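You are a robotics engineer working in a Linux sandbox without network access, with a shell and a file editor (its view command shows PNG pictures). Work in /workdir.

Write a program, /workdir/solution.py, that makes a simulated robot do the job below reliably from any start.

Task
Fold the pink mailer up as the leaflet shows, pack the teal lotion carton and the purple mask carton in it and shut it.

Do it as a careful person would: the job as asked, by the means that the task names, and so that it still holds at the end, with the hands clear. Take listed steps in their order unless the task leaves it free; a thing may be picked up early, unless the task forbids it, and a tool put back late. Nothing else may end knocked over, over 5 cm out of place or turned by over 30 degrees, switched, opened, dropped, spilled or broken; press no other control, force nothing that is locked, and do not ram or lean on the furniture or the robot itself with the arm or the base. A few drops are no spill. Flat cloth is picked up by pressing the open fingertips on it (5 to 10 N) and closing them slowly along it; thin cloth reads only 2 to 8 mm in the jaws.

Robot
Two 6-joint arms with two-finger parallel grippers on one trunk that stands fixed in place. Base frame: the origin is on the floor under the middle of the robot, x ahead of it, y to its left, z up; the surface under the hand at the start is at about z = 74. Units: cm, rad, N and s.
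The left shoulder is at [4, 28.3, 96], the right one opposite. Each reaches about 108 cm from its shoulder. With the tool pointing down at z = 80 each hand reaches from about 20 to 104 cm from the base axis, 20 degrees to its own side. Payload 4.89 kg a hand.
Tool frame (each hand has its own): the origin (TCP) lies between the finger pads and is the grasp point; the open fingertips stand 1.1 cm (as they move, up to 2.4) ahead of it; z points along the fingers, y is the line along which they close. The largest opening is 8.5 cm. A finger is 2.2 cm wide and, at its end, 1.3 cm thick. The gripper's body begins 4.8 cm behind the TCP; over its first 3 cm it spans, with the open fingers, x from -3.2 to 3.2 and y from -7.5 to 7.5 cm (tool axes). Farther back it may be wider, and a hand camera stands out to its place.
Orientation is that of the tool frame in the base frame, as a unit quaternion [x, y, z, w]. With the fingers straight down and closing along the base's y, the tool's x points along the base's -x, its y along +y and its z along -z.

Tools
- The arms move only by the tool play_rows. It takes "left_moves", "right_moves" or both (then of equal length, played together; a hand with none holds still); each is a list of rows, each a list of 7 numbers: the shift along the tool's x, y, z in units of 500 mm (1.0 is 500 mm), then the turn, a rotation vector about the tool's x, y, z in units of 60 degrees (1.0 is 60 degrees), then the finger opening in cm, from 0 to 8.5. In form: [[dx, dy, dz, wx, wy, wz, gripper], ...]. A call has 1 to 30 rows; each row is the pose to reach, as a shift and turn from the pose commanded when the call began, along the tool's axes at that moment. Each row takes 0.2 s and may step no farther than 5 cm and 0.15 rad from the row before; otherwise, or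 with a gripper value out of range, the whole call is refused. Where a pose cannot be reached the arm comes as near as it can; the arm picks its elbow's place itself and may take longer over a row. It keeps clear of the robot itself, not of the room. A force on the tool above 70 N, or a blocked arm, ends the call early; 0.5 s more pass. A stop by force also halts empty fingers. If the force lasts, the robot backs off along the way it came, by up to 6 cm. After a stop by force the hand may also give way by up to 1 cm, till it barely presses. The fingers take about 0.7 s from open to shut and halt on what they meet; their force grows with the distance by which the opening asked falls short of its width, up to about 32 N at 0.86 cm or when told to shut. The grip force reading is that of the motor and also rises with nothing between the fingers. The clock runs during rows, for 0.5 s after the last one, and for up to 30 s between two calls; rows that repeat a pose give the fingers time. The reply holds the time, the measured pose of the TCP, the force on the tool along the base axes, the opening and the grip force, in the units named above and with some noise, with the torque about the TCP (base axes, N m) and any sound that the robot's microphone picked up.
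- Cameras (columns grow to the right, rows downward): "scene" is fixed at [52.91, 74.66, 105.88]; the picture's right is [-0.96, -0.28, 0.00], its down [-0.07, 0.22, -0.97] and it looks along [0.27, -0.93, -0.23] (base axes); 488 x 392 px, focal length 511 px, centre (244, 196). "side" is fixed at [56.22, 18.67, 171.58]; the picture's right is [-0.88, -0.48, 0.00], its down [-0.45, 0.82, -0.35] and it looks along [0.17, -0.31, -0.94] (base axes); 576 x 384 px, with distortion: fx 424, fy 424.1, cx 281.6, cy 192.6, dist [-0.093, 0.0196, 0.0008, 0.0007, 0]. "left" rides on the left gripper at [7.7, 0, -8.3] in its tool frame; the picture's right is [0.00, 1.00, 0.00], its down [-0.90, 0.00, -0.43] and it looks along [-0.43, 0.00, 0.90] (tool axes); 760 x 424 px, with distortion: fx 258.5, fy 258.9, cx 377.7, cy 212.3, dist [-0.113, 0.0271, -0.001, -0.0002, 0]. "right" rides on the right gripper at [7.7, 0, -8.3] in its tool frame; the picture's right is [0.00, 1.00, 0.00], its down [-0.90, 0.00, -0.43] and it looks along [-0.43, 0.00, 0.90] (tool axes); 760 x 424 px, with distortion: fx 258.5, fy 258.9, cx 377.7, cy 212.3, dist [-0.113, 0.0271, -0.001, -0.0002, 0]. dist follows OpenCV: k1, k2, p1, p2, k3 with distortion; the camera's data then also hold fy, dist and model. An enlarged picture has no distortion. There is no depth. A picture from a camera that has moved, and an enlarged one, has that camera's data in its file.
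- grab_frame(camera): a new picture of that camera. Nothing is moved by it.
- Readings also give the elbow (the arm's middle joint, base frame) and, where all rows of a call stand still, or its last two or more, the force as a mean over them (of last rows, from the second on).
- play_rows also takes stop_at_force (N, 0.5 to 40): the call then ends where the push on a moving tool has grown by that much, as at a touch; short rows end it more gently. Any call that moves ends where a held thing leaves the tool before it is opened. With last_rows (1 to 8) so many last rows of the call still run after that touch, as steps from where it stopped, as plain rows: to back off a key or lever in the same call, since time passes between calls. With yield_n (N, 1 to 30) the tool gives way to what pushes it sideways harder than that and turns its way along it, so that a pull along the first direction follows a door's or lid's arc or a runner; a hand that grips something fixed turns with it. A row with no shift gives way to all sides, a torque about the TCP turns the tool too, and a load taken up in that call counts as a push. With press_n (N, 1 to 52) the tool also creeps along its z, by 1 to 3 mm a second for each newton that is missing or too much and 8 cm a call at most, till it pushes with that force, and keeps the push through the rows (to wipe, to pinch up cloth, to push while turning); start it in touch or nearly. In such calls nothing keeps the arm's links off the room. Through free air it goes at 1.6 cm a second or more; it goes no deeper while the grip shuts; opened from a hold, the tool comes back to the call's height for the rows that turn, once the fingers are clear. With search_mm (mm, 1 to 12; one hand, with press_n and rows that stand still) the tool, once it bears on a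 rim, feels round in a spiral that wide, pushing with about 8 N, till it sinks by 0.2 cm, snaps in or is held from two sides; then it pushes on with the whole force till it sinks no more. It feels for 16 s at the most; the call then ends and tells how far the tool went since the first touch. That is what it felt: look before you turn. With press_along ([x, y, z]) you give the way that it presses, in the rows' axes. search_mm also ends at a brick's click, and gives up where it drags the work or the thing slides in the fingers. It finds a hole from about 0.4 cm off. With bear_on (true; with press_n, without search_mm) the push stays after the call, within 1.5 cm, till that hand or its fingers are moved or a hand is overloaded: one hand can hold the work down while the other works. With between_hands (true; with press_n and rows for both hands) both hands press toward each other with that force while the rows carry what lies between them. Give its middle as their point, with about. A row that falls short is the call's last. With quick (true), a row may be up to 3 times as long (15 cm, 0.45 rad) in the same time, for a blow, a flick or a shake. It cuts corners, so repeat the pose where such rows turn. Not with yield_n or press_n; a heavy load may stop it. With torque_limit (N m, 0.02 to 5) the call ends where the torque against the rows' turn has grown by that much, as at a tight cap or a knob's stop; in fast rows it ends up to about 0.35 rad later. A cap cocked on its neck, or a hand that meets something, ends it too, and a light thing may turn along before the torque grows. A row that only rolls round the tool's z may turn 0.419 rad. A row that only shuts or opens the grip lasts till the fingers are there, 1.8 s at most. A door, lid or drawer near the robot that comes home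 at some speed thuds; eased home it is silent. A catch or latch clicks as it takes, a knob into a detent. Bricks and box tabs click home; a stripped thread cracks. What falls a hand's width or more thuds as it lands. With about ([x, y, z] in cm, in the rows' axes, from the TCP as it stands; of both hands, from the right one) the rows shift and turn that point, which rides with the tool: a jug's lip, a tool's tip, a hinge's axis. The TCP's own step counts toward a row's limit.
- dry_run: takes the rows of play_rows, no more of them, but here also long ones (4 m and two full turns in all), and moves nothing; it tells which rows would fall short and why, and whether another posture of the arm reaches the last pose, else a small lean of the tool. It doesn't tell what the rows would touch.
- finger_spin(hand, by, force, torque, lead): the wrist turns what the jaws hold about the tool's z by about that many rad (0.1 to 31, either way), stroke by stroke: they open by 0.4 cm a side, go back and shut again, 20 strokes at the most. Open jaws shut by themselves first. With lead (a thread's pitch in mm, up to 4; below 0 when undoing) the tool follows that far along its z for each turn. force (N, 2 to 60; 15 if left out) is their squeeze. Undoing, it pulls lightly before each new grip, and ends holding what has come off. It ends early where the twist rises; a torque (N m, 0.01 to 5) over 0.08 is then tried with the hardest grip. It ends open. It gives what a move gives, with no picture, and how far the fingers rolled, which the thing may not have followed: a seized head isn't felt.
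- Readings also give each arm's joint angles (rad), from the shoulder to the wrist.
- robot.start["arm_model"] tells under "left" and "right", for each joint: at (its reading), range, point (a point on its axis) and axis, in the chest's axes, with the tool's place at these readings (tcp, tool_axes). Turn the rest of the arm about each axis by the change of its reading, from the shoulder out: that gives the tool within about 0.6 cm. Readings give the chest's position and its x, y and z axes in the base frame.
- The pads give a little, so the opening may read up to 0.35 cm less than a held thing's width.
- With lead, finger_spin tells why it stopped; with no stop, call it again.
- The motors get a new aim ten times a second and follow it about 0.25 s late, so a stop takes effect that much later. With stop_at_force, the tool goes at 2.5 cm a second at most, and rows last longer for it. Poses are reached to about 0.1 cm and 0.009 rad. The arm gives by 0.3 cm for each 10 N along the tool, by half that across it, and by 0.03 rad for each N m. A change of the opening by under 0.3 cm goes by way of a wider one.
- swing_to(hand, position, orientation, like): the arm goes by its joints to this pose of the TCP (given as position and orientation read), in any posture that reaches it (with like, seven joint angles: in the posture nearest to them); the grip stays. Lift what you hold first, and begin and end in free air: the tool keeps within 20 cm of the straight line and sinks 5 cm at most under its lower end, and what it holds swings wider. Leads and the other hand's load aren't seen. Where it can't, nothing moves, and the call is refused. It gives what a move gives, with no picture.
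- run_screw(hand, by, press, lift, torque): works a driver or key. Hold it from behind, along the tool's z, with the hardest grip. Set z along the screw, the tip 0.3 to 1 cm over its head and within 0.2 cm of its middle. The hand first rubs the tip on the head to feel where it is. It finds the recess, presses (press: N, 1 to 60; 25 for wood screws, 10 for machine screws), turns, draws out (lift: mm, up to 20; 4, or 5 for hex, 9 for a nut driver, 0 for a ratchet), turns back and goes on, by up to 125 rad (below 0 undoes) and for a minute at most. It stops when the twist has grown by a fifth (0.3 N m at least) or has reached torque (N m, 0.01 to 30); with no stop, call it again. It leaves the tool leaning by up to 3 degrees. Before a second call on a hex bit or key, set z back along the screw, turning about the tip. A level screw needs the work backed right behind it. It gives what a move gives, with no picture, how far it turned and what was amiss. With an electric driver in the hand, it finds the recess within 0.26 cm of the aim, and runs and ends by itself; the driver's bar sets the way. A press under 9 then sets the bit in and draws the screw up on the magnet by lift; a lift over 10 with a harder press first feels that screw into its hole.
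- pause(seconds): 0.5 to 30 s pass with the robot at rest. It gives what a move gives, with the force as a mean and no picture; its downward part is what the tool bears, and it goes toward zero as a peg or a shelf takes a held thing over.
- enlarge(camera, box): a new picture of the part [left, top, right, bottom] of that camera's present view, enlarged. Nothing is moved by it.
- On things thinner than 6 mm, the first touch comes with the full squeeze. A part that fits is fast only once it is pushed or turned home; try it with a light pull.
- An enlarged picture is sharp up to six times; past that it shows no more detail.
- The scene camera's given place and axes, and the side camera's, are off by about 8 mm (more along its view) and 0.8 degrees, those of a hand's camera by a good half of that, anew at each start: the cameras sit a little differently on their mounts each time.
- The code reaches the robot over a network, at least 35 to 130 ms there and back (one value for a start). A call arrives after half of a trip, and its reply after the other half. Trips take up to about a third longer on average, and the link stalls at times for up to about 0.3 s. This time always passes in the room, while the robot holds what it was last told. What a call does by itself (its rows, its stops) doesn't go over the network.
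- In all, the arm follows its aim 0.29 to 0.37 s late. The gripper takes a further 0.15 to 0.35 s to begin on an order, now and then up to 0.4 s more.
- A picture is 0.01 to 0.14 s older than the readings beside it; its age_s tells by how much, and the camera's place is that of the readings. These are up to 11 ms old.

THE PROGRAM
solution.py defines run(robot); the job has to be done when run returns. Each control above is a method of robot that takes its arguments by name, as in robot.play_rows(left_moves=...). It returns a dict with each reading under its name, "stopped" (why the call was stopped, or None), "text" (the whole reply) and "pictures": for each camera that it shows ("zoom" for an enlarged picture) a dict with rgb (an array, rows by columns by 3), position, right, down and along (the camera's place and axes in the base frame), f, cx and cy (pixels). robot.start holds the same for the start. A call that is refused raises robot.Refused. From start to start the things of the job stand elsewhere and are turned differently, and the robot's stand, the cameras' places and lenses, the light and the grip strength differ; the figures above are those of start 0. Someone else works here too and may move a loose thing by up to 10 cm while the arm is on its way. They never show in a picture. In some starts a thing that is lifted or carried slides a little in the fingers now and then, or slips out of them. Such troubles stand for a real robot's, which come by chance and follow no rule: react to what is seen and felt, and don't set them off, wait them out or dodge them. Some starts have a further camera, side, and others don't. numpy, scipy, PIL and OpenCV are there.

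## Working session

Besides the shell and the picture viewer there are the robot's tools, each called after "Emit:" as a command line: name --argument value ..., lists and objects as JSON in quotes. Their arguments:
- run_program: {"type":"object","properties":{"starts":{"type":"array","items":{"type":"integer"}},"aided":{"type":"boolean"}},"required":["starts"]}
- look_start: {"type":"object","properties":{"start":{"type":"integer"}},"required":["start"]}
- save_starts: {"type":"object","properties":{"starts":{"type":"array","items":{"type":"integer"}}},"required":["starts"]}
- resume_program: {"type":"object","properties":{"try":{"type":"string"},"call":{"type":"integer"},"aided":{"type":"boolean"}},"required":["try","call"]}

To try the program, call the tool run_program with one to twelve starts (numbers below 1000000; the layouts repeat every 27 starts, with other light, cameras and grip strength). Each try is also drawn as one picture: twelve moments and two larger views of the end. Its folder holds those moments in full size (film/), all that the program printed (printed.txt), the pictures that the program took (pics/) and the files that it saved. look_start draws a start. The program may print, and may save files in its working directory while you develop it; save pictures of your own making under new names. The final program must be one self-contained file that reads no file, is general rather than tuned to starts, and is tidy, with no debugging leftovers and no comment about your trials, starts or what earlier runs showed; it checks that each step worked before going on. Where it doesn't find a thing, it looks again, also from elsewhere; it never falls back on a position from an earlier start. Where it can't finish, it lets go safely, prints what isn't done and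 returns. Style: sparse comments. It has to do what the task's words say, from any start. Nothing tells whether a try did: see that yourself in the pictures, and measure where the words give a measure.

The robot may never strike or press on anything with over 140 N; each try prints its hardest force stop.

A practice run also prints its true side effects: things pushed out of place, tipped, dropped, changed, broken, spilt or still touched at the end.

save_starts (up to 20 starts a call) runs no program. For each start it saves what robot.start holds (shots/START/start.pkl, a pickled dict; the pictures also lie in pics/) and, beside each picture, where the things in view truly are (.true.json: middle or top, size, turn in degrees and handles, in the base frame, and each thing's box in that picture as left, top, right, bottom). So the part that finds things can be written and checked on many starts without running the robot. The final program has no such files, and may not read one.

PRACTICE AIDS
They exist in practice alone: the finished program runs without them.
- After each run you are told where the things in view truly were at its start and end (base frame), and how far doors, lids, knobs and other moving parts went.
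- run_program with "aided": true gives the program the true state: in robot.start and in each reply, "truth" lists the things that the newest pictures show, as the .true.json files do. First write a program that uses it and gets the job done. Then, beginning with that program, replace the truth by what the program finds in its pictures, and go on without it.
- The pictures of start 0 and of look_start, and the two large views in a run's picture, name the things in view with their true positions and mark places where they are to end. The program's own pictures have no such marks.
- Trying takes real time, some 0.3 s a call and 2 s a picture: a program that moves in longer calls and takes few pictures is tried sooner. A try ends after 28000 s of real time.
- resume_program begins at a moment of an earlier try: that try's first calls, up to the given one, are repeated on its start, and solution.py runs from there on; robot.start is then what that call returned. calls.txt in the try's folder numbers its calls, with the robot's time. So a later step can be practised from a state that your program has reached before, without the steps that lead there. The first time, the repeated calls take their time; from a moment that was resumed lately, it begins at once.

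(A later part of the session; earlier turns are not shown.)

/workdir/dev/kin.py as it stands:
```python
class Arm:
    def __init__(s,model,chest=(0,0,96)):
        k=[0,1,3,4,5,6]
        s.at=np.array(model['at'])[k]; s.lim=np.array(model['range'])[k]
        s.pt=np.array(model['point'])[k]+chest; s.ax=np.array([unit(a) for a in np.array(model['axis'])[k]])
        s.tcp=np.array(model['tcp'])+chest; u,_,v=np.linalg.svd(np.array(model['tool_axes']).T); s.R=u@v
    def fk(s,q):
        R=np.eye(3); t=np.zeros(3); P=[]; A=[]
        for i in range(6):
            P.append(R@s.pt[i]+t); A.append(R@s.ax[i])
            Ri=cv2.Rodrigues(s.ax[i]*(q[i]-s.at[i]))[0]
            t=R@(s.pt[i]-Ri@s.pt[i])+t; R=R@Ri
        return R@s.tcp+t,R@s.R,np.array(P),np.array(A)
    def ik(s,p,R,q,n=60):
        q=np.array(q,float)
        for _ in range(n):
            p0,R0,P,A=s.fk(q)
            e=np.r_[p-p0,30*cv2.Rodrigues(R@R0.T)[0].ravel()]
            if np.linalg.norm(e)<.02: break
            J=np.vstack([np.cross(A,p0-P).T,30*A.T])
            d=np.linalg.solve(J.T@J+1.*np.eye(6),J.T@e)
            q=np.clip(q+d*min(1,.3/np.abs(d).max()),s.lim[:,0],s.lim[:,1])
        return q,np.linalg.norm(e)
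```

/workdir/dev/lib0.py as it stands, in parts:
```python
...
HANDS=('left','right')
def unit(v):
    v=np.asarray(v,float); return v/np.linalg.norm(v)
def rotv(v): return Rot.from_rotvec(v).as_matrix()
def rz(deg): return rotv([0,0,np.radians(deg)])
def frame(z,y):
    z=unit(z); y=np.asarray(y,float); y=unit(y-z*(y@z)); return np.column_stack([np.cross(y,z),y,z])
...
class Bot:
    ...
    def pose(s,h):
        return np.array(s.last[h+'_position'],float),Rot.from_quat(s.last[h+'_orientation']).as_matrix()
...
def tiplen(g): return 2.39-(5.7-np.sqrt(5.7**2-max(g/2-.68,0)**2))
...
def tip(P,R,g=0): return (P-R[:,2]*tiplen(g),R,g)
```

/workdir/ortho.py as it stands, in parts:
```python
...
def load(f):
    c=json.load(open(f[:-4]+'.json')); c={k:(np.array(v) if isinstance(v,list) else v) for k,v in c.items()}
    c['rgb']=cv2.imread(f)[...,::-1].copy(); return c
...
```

```bash
cd /workdir
cat > chk.py <<'E'
exec(open('/workdir/dev/lib0.py').read()); exec(open('/workdir/dev/kin.py').read())
_st=pickle.load(open('/workdir/shots/0/start.pkl','rb'))
ARM={h:Arm(_st['arm_model'][h]) for h in HANDS}
def mir(P): return [(-x,y) for x,y in P]
POLY={'base':[(-8.82,-5.15),(8.82,-5.15),(8.82,5.15),(-8.82,5.15)],
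 'front':[(-8.49,-5.15),(8.49,-5.15),(8.49,-11.2),(-8.49,-11.2)],'back':[(-8.49,5.15),(8.49,5.15),(8.49,11.24),(-8.49,11.24)],
 'lid':[(-7.7,11.24),(7.7,11.24),(7.7,21.2),(-7.7,21.2)],'tuck':[(-7.4,21.2),(7.4,21.2),(7.2,25.3),(6.5,26.3),(5.5,26.6),(-5.5,26.6),(-6.5,26.3),(-7.2,25.3)]}
HINGE={'front':('base',(0,-5.15),(-1,0)),'back':('base',(0,5.15),(1,0)),'lid':('back',(0,11.24),(1,0)),'tuck':('lid',(0,21.2),(1,0))}
for s,n in ((1,'R'),(-1,'L')):
    f=(lambda P:P) if s>0 else mir
    POLY['fear'+n]=f([(8.49,-5.45),(12.8,-5.45),(13.05,-5.75),(13.05,-9.5),(10.8,-10.9),(8.49,-11.1)])
    POLY['bear'+n]=f([(8.49,5.45),(12.8,5.45),(13.05,5.75),(13.05,9.5),(10.8,10.9),(8.49,11.1)])
    POLY['out'+n]=f([(8.82,-5.25),(14.92,-5.25),(14.92,5.25),(8.82,5.25)])
    POLY['top'+n]=f([(14.92,-4.92),(15.6,-4.92),(15.6,4.92),(14.92,4.92)])
    POLY['in'+n]=f([(15.6,-4.92),(21.45,-4.65),(21.7,0),(21.45,4.65),(15.6,4.92)])
    POLY['wing'+n]=f([(7.7,11.4),(9.3,12.1),(10.8,13.2),(12,14.6),(12.6,16),(12.6,18.7),(7.7,20.7)])
    for k,p,x in (('fear','front',8.49),('bear','back',8.49),('out','base',8.82),('top','out'+n,14.92),('in','top'+n,15.6),('wing','lid',7.7)):
        HINGE[k+n]=(p,(s*x,0),(0,-s))
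def xf(name,A):
    if name=='base': return np.eye(3),np.array([0,0,.12])
    par,pv,ax=HINGE[name]; R0,t0=xf(par,A); pv=np.array([*pv,0.])
    R=rotv(np.array([*ax,0.])*np.radians(A.get(name,A.get(name[:-1],0))))
    return R0@R,R0@(pv-R@pv)+t0
def _samp(P,d=.4):
    P=np.array(P); o=[]
    for a,b in zip(P,np.roll(P,-1,0)): o+=list(np.linspace(a,b,int(np.linalg.norm(b-a)/d)+2))
    for x in np.arange(P[:,0].min(),P[:,0].max(),.7):
        for y in np.arange(P[:,1].min(),P[:,1].max(),.7):
            if cv2.pointPolygonTest(P.astype(np.float32),(float(x),float(y)),False)>0: o.append((x,y))
    return np.c_[np.array(o),np.zeros(len(o))]
SAMP={k:_samp(v) for k,v in POLY.items()}
def card(A):
    o={}
    for k in POLY: R,t=xf(k,A); o[k]=SAMP[k]@R.T+t
    return o
def boxes(g):
    t=tiplen(g); B=[]
    def add(n,x,y,z,R=np.eye(3)): B.append((n,np.array([sum(x),sum(y),sum(z)])/2,np.abs([x[1]-x[0],y[1]-y[0],z[1]-z[0]])/2,R))
    for s in (1,-1):
        add('pad',(-1.1,1.1),(s*g/2,s*(g/2+.75)),(t-3.75,t)); add('fing',(-1.1,1.1),(s*(g/2+.6),s*(g/2+1.3)),(t-4.4,t-.6))
        add('knob',(-1.3,1.3),(s*(g/2+.3),s*(g/2+3.1)),(t-5.9,t-4.5))
        a=np.array([0,s*(g/2+.7),t-4.4]); b=np.array([0,s*1.32,-7.7]); B.append(('link',(a+b)/2,np.array([1.75,.62,3.3]),frame(a-b,[0,1,0])))
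        add('coup',(-1.9,1.9),(s*5.9,s*7.5),(-9.4,-3.4))
    add('drv',(-.9,.9),(-7,7),(-9.2,-7.4)); add('palm',(-1.9,1.9),(-2.2,2.2),(-7,-4.8)); add('palm',(-1.9,1.9),(-3.7,3.7),(-10,-6.5))
    add('body',(-3.75,3.75),(-2,2),(-21,-10)); add('body',(-2,2),(-3.75,3.75),(-21,-10)); add('body',(-3,3),(-3,3),(-21,-10))
    add('cam',(6.6,9.8),(-1.5,1.5),(-11.6,-8.4)); add('cam',(3.7,7),(-.5,.5),(-12.6,-10.6)); add('box',(-5.4,-3.2),(-1.7,1.7),(-12.1,-8.4))
    return B
_G=np.array([(i,j,k) for i in(-1,0,1) for j in(-1,0,1) for k in(-1,-.5,0,.5,1)],float)
def gpts(p,R,g): return np.vstack([(_G*h)@Rb.T+c for n,c,h,Rb in boxes(g)])@R.T+p
def sdf(P,p,R,g,skip=()):
    L=(P-p)@R; best=(99,'',0)
    for n,c,h,Rb in boxes(g):
        if n in skip: continue
        q=np.abs((L-c)@Rb)-h; d=np.linalg.norm(np.maximum(q,0),axis=1)+np.minimum(q.max(1),0)
        i=d.argmin()
        if d[i]<best[0]: best=(d[i],n,i)
    return best
def clear(A,pose,touch=(),C=None):
    C=C or card(A); o=[]
    for k,P in C.items():
        d,n,_=sdf(P,*pose,skip=('pad','fing') if k in touch else ()); o.append((round(d-.12,1),n+'-'+k))
    p,R,g=pose
    o.append(min((round(((_G*h)@Rb.T+c).dot(R[2]).min()+p[2],1),n+'-table') for n,c,h,Rb in boxes(g) if n not in('pad','fing')))
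    return sorted((float(a),b) for a,b in o)
def world(pose,c,yaw=-90):
    M=rz(yaw); return np.array([c[0],c[1],74.])+M@pose[0],M@pose[1],pose[2]
def solve(h,pose,q=None):
    a=ARM[h]; q=a.at if q is None else q; p0,R0,_,_=a.fk(q); rv=Rot.from_matrix(R0.T@pose[1]).as_rotvec()
    for t in (.25,.5,.75,1): q,e=a.ik(p0+(pose[0]-p0)*t,R0@rotv(rv*t),q,25)
    return q,e
def spheres(h,q):
    p,R,P,A=ARM[h].fk(q); w=p-24.2*R[:,2]; o=[]
    def cap(a,b,r):
        for x in np.linspace(a,b,int(np.linalg.norm(a-b)/2)+2): o.append([*x,r])
    cap(p-20*R[:,2],p-26.5*R[:,2],4.2); cap(w,P[4],4.2); d=unit(P[4]-w); cap(P[4],P[4]+2*d,4.2)
    e=unit(P[3]-P[4]); cap(P[4],P[3]+2*e,4.2); cap(P[3],P[2],4.5)
    return np.array(o)
def between(pl,pr,ql,qr):
    d1=min(sdf(gpts(*pl),*pr)[:2],sdf(gpts(*pr),*pl)[:2]); a,b=spheres('left',ql),spheres('right',qr)
    d2=(np.linalg.norm(a[:,None,:3]-b[None,:,:3],axis=2)-a[:,None,3]-b[None,:,3]).min()
    return round(float(min(d1[0],d2,sdf(a[:,:3],*pr)[0]-4.2,sdf(b[:,:3],*pl)[0]-4.2)),1)
def draw(scenes,out='/workdir/m.png',k=11):
    rows=[]
    for A,poses in scenes:
        ims=[]
        for ex,ey,o in (([1,0,0],[0,1,0],(24,20)),([1,0,0],[0,0,1],(24,30)),([0,1,0],[0,0,1],(24,30))):
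            im=np.full((36*k,48*k,3),255,np.uint8)
            f=lambda P:np.c_[(P@ex+o[0])*k,(o[1]-P@ey)*k].round().astype(np.int32)
            if ey[2]: cv2.line(im,(0,30*k),(48*k,30*k),(0,0,0),1)
            for (p,R,g),col in zip(poses,((200,80,0),(0,140,0),(0,120,200))):
                for n,c,h,Rb in boxes(g): cv2.polylines(im,[cv2.convexHull(f(((_G*h)@Rb.T+c)@R.T+p))],True,col,1)
            for n,P in POLY.items():
                R,t=xf(n,A); cv2.polylines(im,[f(np.c_[np.array(P),np.zeros(len(P))]@R.T+t)],True,(120,0,255),1,cv2.LINE_AA)
            ims.append(im)
        rows.append(np.hstack(ims))
    cv2.imwrite(out,np.vstack(rows))
def lean(az,tilt,roll=0):
    """Tool leaning by tilt toward azimuth az (deg, 0=+x right, -90=robot); roll 0: camera on the upper side."""
    a,t=np.radians([az,tilt]); z=-np.array([np.cos(a)*np.sin(t),np.sin(a)*np.sin(t),np.cos(t)])
    return frame(z,[-np.sin(a),np.cos(a),0])@rz(roll)
if __name__=='__main__':
    A=dict(front=90,back=78,bearR=100,fearR=80)
    pr=tip(np.array([9,1,2.]),lean(-20,50),0); pl=tip(np.array([-3,-5.15,3.]),lean(180,40),.24)
    print(lean(0,45),lean(180,45))
    print(clear(A,pr,('bearR',))[:4],clear(A,pl,('front',))[:4])
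    wl,wr=world(pl,(76,0)),world(pr,(76,0)); ql,el=solve('left',wl); qr,er=solve('right',wr); print(ql,el,qr,er,between(wl,wr,ql,qr))
    draw([(A,[pl,pr])])
E
python3 chk.py
```

```text
[[-0.71  0.   -0.71]
 [ 0.    1.    0.  ]
 [ 0.71  0.   -0.71]] [[ 0.71 -0.    0.71]
 [-0.   -1.   -0.  ]
 [ 0.71  0.   -0.71]]
[(0.0, 'fing-fearR'), (0.9, 'pad-outR'), (1.1, 'pad-base'), (1.8, 'coup-front')] [(0.0, 'link-front'), (0.5, 'link-fearL'), (2.1, 'pad-base'), (3.9, 'coup-back')]
[0.13 0.81 1.59 2.51 0.88 1.74] 0.001339266044695822 [0.01 0.91 1.66 2.96 0.77 2.1 ] 0.00025932086790580983 11.3
```

View /workdir/m.png

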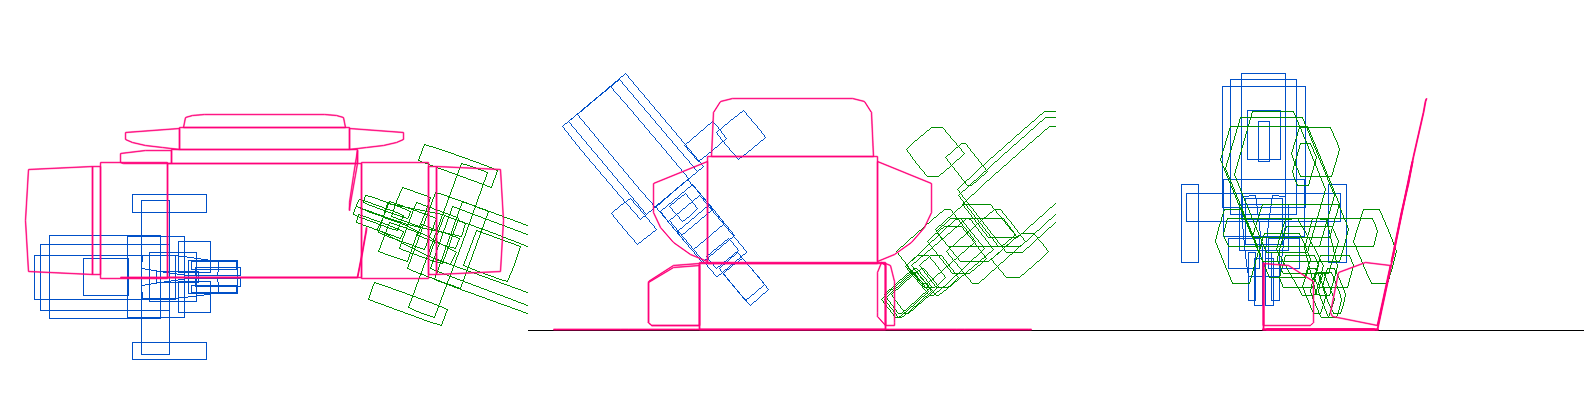

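```bash
cd /workdir; ls; cat dev/lib0.py
```

```text
__pycache__
chk.py
dev
geo.py
last.sh
m.png
m1.png
m1_1.png
m1_2.png
m2.png
mk.sh
mont.py
ortho.py
pics
reach.py
runs
shots
solution.py
start0
summ.py
tb.py
import numpy as np, cv2, pickle
from scipy.spatial.transform import Rotation as Rot
np.set_printoptions(precision=2, suppress=True, linewidth=160)
CAMS={}
HANDS=('left','right')
def unit(v):
    v=np.asarray(v,float); return v/np.linalg.norm(v)
def rotv(v): return Rot.from_rotvec(v).as_matrix()
def rz(deg): return rotv([0,0,np.radians(deg)])
def frame(z,y):
    z=unit(z); y=np.asarray(y,float); y=unit(y-z*(y@z)); return np.column_stack([np.cross(y,z),y,z])
DOWN=frame([0,0,-1],[0,1,0])
class Bot:
    def __init__(s,robot):
        s.r=robot; s.last=robot.start; s.cmd={}; s.grip={}
        for h in HANDS:
            s.cmd[h]=s.pose(h); s.grip[h]=float(np.clip(s.last[h+'_opening'],0,8.5))
            if s.grip[h]<0.3: s.grip[h]=0.
    def pose(s,h):
        return np.array(s.last[h+'_position'],float),Rot.from_quat(s.last[h+'_orientation']).as_matrix()
    def force(s,h):
        return np.array(s.last.get(h+'_mean force',s.last[h+'_ft_force']),float)
    def expand(s,h,way,step,turn):
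        p,R=s.cmd[h]; g=s.grip[h]; out=[]
        for w in way:
            p1=p if w[0] is None else np.asarray(w[0],float); R1=R if w[1] is None else w[1]
            g1=w[2] if len(w)>2 and w[2] is not None else g
            rv=Rot.from_matrix(R.T@R1).as_rotvec()
            n=max(1,int(np.ceil(max(np.linalg.norm(p1-p)/step,np.linalg.norm(rv)/turn)-1e-6)))
            for i in range(1,n+1): out.append((p+(p1-p)*i/n,R@rotv(rv*i/n),g+(g1-g)*i/n))
            p,R,g=p1,R1,g1
        return out
    def move(s,left=None,right=None,step=4.,turn=.14,say=None,**kw):
        ways={h:s.expand(h,w,step,turn) for h,w in (('left',left),('right',right)) if w}
        n=max(len(w) for w in ways.values())
        for w in ways.values(): w+=[w[-1]]*(n-len(w))
        for i in range(0,n,30):
            a={}
            for h,w in ways.items():
                p0,R0=s.cmd[h]
                a[h+'_moves']=[[*map(float,R0.T@(p-p0)/50),*map(float,Rot.from_matrix(R0.T@R).as_rotvec()/np.radians(60)),float(np.clip(g,0,8.5))] for p,R,g in w[i:i+30]]
            s.last=r=s.r.play_rows(**a,**kw)
            for h,w in ways.items():
                p,R,g=w[i:i+30][-1]; s.grip[h]=g
                s.cmd[h]=s.pose(h) if r['stopped'] or 'press_n' in kw else (p,R)
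            if r['stopped']: break
        extra={k[:30]:str(v)[:90] for k,v in r.items() if k not in('text','truth','pictures','time','stopped') and v is not None and not any(k.endswith(e) for e in('position','orientation','force','moment','opening','angles','elbow','axes','z of'))}
        extra={k:v for k,v in extra.items() if 'still' not in k and 'stopped in' not in k and 'stops so' not in k}
        if r['stopped'] and 'as much as was asked' not in r['stopped']: print('!!',r['stopped'])
        if say or extra: print('t%.1f'%r['time'],say or '','STOP' if r['stopped'] else '',*[f"| {h[0]} p{s.pose(h)[0]} e{s.pose(h)[0]-ways[h][-1][0]} a{np.degrees(Rot.from_matrix(s.pose(h)[1].T@ways[h][-1][1]).magnitude()):.1f} F{s.force(h)} g{r[h+'_opening']}" for h in ways],extra or '')
        return r
    def truth(s,grab=None):
        r=s.r.grab_frame(camera=grab) if grab else s.last
        t=r['truth']
        if isinstance(t,dict): t=t.get('things',t)
        return {x['name'].replace('pink mailer ',''):x for x in t}
def project(c,P):
    d=np.asarray(P,float)-np.asarray(c['position']); z=d@c['along']
    x=d@c['right']/z; y=d@c['down']/z
    if 'dist' in c:
        k1,k2,p1,p2,k3=c['dist']; r2=x*x+y*y; k=1+r2*(k1+r2*(k2+r2*k3))
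        x,y=x*k+2*p1*x*y+p2*(r2+2*x*x),y*k+p1*(r2+2*y*y)+2*p2*x*y
    return np.stack([c['f']*x+c['cx'],c.get('fy',c['f'])*y+c['cy']],-1)
def zoom_at(robot,cam,c,P,half):
    u=project(c,P); H,W=c['rgb'].shape[:2]
    b=[max(0,u[0]-half*W/H),max(0,u[1]-half),min(W,u[0]+half*W/H),min(H,u[1]+half)]
    return robot.enlarge(camera=cam,box=[int(x) for x in b])
def tiplen(g): return 2.39-(5.7-np.sqrt(5.7**2-max(g/2-.68,0)**2))
def zoomT(b,P,half=60,cam='side'):
    if cam not in CAMS: CAMS[cam]=b.r.start['pictures'].get(cam) or b.r.grab_frame(camera=cam)['pictures'][cam]
    r=zoom_at(b.r,cam,CAMS[cam],P,half); t=r['truth']
    return {x['name'].replace('pink mailer ',''):x for x in t}
def show(T,tag=''):
    m=T.get('pink mailer')
    print('   ',tag,(m['centre'],m['yaw'],m['tilt']) if m else '',{k:v['now'] for k,v in T.items() if 'now' in v and abs(v['now'])>.5})
def tip(P,R,g=0): return (P-R[:,2]*tiplen(g),R,g)
```

```bash
cd /workdir; cat chk.py; cat dev/kin.py; cat mk.sh last.sh mont.py ortho.py; ls runs
```

```text
exec(open('/workdir/dev/lib0.py').read()); exec(open('/workdir/dev/kin.py').read())
_st=pickle.load(open('/workdir/shots/0/start.pkl','rb'))
ARM={h:Arm(_st['arm_model'][h]) for h in HANDS}
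def mir(P): return [(-x,y) for x,y in P]
POLY={'base':[(-8.82,-5.15),(8.82,-5.15),(8.82,5.15),(-8.82,5.15)],
 'front':[(-8.49,-5.15),(8.49,-5.15),(8.49,-11.2),(-8.49,-11.2)],'back':[(-8.49,5.15),(8.49,5.15),(8.49,11.24),(-8.49,11.24)],
 'lid':[(-7.7,11.24),(7.7,11.24),(7.7,21.2),(-7.7,21.2)],'tuck':[(-7.4,21.2),(7.4,21.2),(7.2,25.3),(6.5,26.3),(5.5,26.6),(-5.5,26.6),(-6.5,26.3),(-7.2,25.3)]}
HINGE={'front':('base',(0,-5.15),(-1,0)),'back':('base',(0,5.15),(1,0)),'lid':('back',(0,11.24),(1,0)),'tuck':('lid',(0,21.2),(1,0))}
for s,n in ((1,'R'),(-1,'L')):
    f=(lambda P:P) if s>0 else mir
    POLY['fear'+n]=f([(8.49,-5.45),(12.8,-5.45),(13.05,-5.75),(13.05,-9.5),(10.8,-10.9),(8.49,-11.1)])
    POLY['bear'+n]=f([(8.49,5.45),(12.8,5.45),(13.05,5.75),(13.05,9.5),(10.8,10.9),(8.49,11.1)])
    POLY['out'+n]=f([(8.82,-5.25),(14.92,-5.25),(14.92,5.25),(8.82,5.25)])
    POLY['top'+n]=f([(14.92,-4.92),(15.6,-4.92),(15.6,4.92),(14.92,4.92)])
    POLY['in'+n]=f([(15.6,-4.92),(21.45,-4.65),(21.7,0),(21.45,4.65),(15.6,4.92)])
    POLY['wing'+n]=f([(7.7,11.4),(9.3,12.1),(10.8,13.2),(12,14.6),(12.6,16),(12.6,18.7),(7.7,20.7)])
    for k,p,x in (('fear','front',8.49),('bear','back',8.49),('out','base',8.82),('top','out'+n,14.92),('in','top'+n,15.6),('wing','lid',7.7)):
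        HINGE[k+n]=(p,(s*x,0),(0,-s))
def xf(name,A):
    if name=='base': return np.eye(3),np.array([0,0,.12])
    par,pv,ax=HINGE[name]; R0,t0=xf(par,A); pv=np.array([*pv,0.])
    R=rotv(np.array([*ax,0.])*np.radians(A.get(name,A.get(name[:-1],0))))
    return R0@R,R0@(pv-R@pv)+t0
def _samp(P,d=.4):
    P=np.array(P); o=[]
    for a,b in zip(P,np.roll(P,-1,0)): o+=list(np.linspace(a,b,int(np.linalg.norm(b-a)/d)+2))
    for x in np.arange(P[:,0].min(),P[:,0].max(),.7):
        for y in np.arange(P[:,1].min(),P[:,1].max(),.7):
            if cv2.pointPolygonTest(P.astype(np.float32),(float(x),float(y)),False)>0: o.append((x,y))
    return np.c_[np.array(o),np.zeros(len(o))]
SAMP={k:_samp(v) for k,v in POLY.items()}
def card(A):
    o={}
    for k in POLY: R,t=xf(k,A); o[k]=SAMP[k]@R.T+t
    return o
def boxes(g):
    t=tiplen(g); B=[]
    def add(n,x,y,z,R=np.eye(3)): B.append((n,np.array([sum(x),sum(y),sum(z)])/2,np.abs([x[1]-x[0],y[1]-y[0],z[1]-z[0]])/2,R))
    for s in (1,-1):
        add('pad',(-1.1,1.1),(s*g/2,s*(g/2+.75)),(t-3.75,t)); add('fing',(-1.1,1.1),(s*(g/2+.6),s*(g/2+1.3)),(t-4.4,t-.6))
        add('knob',(-1.3,1.3),(s*(g/2+.3),s*(g/2+3.1)),(t-5.9,t-4.5))
        a=np.array([0,s*(g/2+.7),t-4.4]); b=np.array([0,s*1.32,-7.7]); B.append(('link',(a+b)/2,np.array([1.75,.62,3.3]),frame(a-b,[0,1,0])))
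        add('coup',(-1.9,1.9),(s*5.9,s*7.5),(-9.4,-3.4))
    add('drv',(-.9,.9),(-7,7),(-9.2,-7.4)); add('palm',(-1.9,1.9),(-2.2,2.2),(-7,-4.8)); add('palm',(-1.9,1.9),(-3.7,3.7),(-10,-6.5))
    add('body',(-3.75,3.75),(-2,2),(-21,-10)); add('body',(-2,2),(-3.75,3.75),(-21,-10)); add('body',(-3,3),(-3,3),(-21,-10))
    add('cam',(6.6,9.8),(-1.5,1.5),(-11.6,-8.4)); add('cam',(3.7,7),(-.5,.5),(-12.6,-10.6)); add('box',(-5.4,-3.2),(-1.7,1.7),(-12.1,-8.4))
    return B
_G=np.array([(i,j,k) for i in(-1,0,1) for j in(-1,0,1) for k in(-1,-.5,0,.5,1)],float)
def gpts(p,R,g): return np.vstack([(_G*h)@Rb.T+c for n,c,h,Rb in boxes(g)])@R.T+p
def sdf(P,p,R,g,skip=()):
    L=(P-p)@R; best=(99,'',0)
    for n,c,h,Rb in boxes(g):
        if n in skip: continue
        q=np.abs((L-c)@Rb)-h; d=np.linalg.norm(np.maximum(q,0),axis=1)+np.minimum(q.max(1),0)
        i=d.argmin()
        if d[i]<best[0]: best=(d[i],n,i)
    return best
def clear(A,pose,touch=(),C=None):
    C=C or card(A); o=[]
    for k,P in C.items():
        d,n,_=sdf(P,*pose,skip=('pad','fing') if k in touch else ()); o.append((round(d-.12,1),n+'-'+k))
    p,R,g=pose
    o.append(min((round(((_G*h)@Rb.T+c).dot(R[2]).min()+p[2],1),n+'-table') for n,c,h,Rb in boxes(g) if n not in('pad','fing')))
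    return sorted((float(a),b) for a,b in o)
def world(pose,c,yaw=-90):
    M=rz(yaw); return np.array([c[0],c[1],74.])+M@pose[0],M@pose[1],pose[2]
def solve(h,pose,q=None):
    a=ARM[h]; q=a.at if q is None else q; p0,R0,_,_=a.fk(q); rv=Rot.from_matrix(R0.T@pose[1]).as_rotvec()
    for t in (.25,.5,.75,1): q,e=a.ik(p0+(pose[0]-p0)*t,R0@rotv(rv*t),q,25)
    return q,e
def spheres(h,q):
    p,R,P,A=ARM[h].fk(q); w=p-24.2*R[:,2]; o=[]
    def cap(a,b,r):
        for x in np.linspace(a,b,int(np.linalg.norm(a-b)/2)+2): o.append([*x,r])
    cap(p-20*R[:,2],p-26.5*R[:,2],4.2); cap(w,P[4],4.2); d=unit(P[4]-w); cap(P[4],P[4]+2*d,4.2)
    e=unit(P[3]-P[4]); cap(P[4],P[3]+2*e,4.2); cap(P[3],P[2],4.5)
    return np.array(o)
def between(pl,pr,ql,qr):
    d1=min(sdf(gpts(*pl),*pr)[:2],sdf(gpts(*pr),*pl)[:2]); a,b=spheres('left',ql),spheres('right',qr)
    d2=(np.linalg.norm(a[:,None,:3]-b[None,:,:3],axis=2)-a[:,None,3]-b[None,:,3]).min()
    return round(float(min(d1[0],d2,sdf(a[:,:3],*pr)[0]-4.2,sdf(b[:,:3],*pl)[0]-4.2)),1)
def draw(scenes,out='/workdir/m.png',k=11):
    rows=[]
    for A,poses in scenes:
        ims=[]
        for ex,ey,o in (([1,0,0],[0,1,0],(24,20)),([1,0,0],[0,0,1],(24,30)),([0,1,0],[0,0,1],(24,30))):
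            im=np.full((36*k,48*k,3),255,np.uint8)
            f=lambda P:np.c_[(P@ex+o[0])*k,(o[1]-P@ey)*k].round().astype(np.int32)
            if ey[2]: cv2.line(im,(0,30*k),(48*k,30*k),(0,0,0),1)
            for (p,R,g),col in zip(poses,((200,80,0),(0,140,0),(0,120,200))):
                for n,c,h,Rb in boxes(g): cv2.polylines(im,[cv2.convexHull(f(((_G*h)@Rb.T+c)@R.T+p))],True,col,1)
            for n,P in POLY.items():
                R,t=xf(n,A); cv2.polylines(im,[f(np.c_[np.array(P),np.zeros(len(P))]@R.T+t)],True,(120,0,255),1,cv2.LINE_AA)
            ims.append(im)
        rows.append(np.hstack(ims))
    cv2.imwrite(out,np.vstack(rows))
def lean(az,tilt,roll=0):
    """Tool leaning by tilt toward azimuth az (deg, 0=+x right, -90=robot); roll 0: camera on the upper side."""
    a,t=np.radians([az,tilt]); z=-np.array([np.cos(a)*np.sin(t),np.sin(a)*np.sin(t),np.cos(t)])
    return frame(z,[-np.sin(a),np.cos(a),0])@rz(roll)
if __name__=='__main__':
    A=dict(front=90,back=78,bearR=100,fearR=80)
    pr=tip(np.array([9,1,2.]),lean(-20,50),0); pl=tip(np.array([-3,-5.15,3.]),lean(180,40),.24)
    print(lean(0,45),lean(180,45))
    print(clear(A,pr,('bearR',))[:4],clear(A,pl,('front',))[:4])
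    wl,wr=world(pl,(76,0)),world(pr,(76,0)); ql,el=solve('left',wl); qr,er=solve('right',wr); print(ql,el,qr,er,between(wl,wr,ql,qr))
    draw([(A,[pl,pr])])
class Arm:
    def __init__(s,model,chest=(0,0,96)):
        k=[0,1,3,4,5,6]
        s.at=np.array(model['at'])[k]; s.lim=np.array(model['range'])[k]
        s.pt=np.array(model['point'])[k]+chest; s.ax=np.array([unit(a) for a in np.array(model['axis'])[k]])
        s.tcp=np.array(model['tcp'])+chest; u,_,v=np.linalg.svd(np.array(model['tool_axes']).T); s.R=u@v
    def fk(s,q):
        R=np.eye(3); t=np.zeros(3); P=[]; A=[]
        for i in range(6):
            P.append(R@s.pt[i]+t); A.append(R@s.ax[i])
            Ri=cv2.Rodrigues(s.ax[i]*(q[i]-s.at[i]))[0]
            t=R@(s.pt[i]-Ri@s.pt[i])+t; R=R@Ri
        return R@s.tcp+t,R@s.R,np.array(P),np.array(A)
    def ik(s,p,R,q,n=60):
        q=np.array(q,float)
        for _ in range(n):
            p0,R0,P,A=s.fk(q)
            e=np.r_[p-p0,30*cv2.Rodrigues(R@R0.T)[0].ravel()]
            if np.linalg.norm(e)<.02: break
            J=np.vstack([np.cross(A,p0-P).T,30*A.T])
            d=np.linalg.solve(J.T@J+1.*np.eye(6),J.T@e)
            q=np.clip(q+d*min(1,.3/np.abs(d).max()),s.lim[:,0],s.lim[:,1])
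        return q,np.linalg.norm(e)
#!/bin/bash
cat "$@" > /workdir/solution.py; python3 -m py_compile /workdir/solution.py
#!/bin/bash
d=$(ls -dt /workdir/runs/* | head -1); echo $d; cat $d/printed.txt | sed "s/{'stopped in row[^}]*}/STOP/; s/{'left_still[^}]*}//; s/{'right_still[^}]*}//" | cut -c1-${1:-200}
import sys,glob
from PIL import Image, ImageDraw
def mont(files,out,cols=3,w=None):
    ims=[Image.open(f).convert('RGB') for f in files]
    if w: ims=[i.resize((w,int(i.height*w/i.width)),Image.LANCZOS) for i in ims]
    W=max(i.width for i in ims);H=max(i.height for i in ims)
    M=Image.new('RGB',(W*cols,H*((len(ims)+cols-1)//cols)))
    for k,(i,f) in enumerate(zip(ims,files)):
        ImageDraw.Draw(i).text((3,3),f.split('/')[-1][:-4],fill=(255,255,0))
        M.paste(i,(W*(k%cols),H*(k//cols)))
    M.save(out)
if __name__=='__main__':
    mont(sys.argv[3:],'/workdir/m.png',int(sys.argv[1]),int(sys.argv[2]) or None)
import json,numpy as np,cv2,sys
sys.path.insert(0,'dev'); from lib0 import *
def load(f):
    c=json.load(open(f[:-4]+'.json')); c={k:(np.array(v) if isinstance(v,list) else v) for k,v in c.items()}
    c['rgb']=cv2.imread(f)[...,::-1].copy(); return c
def plane(c,O,ex,ey,xr,yr,ppc,grid=1):
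    xs=np.arange(xr[0],xr[1],1/ppc); ys=np.arange(yr[1],yr[0],-1/ppc)
    X,Y=np.meshgrid(xs,ys); P=O+X[...,None]*ex+Y[...,None]*ey
    u=project(c,P).astype(np.float32); im=cv2.remap(c['rgb'],u[...,0],u[...,1],cv2.INTER_CUBIC)
    if grid:
        o=im.copy()
        for x in range(int(np.ceil(xr[0])),int(xr[1])+1,grid):
            px=int(round((x-xr[0])*ppc)); cv2.line(o,(px,0),(px,im.shape[0]),(255,255,0) if x%5==0 else (0,255,255),1)
            if x%5==0: cv2.putText(im,str(x),(px+2,12),0,.45,(255,0,0),1); cv2.putText(o,str(x),(px+2,12),0,.45,(255,0,0),1)
        for y in range(int(np.ceil(yr[0])),int(yr[1])+1,grid):
            py=int(round((yr[1]-y)*ppc)); cv2.line(o,(0,py),(im.shape[1],py),(255,255,0) if y%5==0 else (0,255,255),1)
            if y%5==0: cv2.putText(im,str(y),(2,py-2),0,.45,(255,0,0),1); cv2.putText(o,str(y),(2,py-2),0,.45,(255,0,0),1)
        im=cv2.addWeighted(im,.7,o,.3,0)
    return im
003_start1
004_start7
005_start6
006_start7
007_start7
008_start7
009_start7
010_start7
011_start7
012_start7
```

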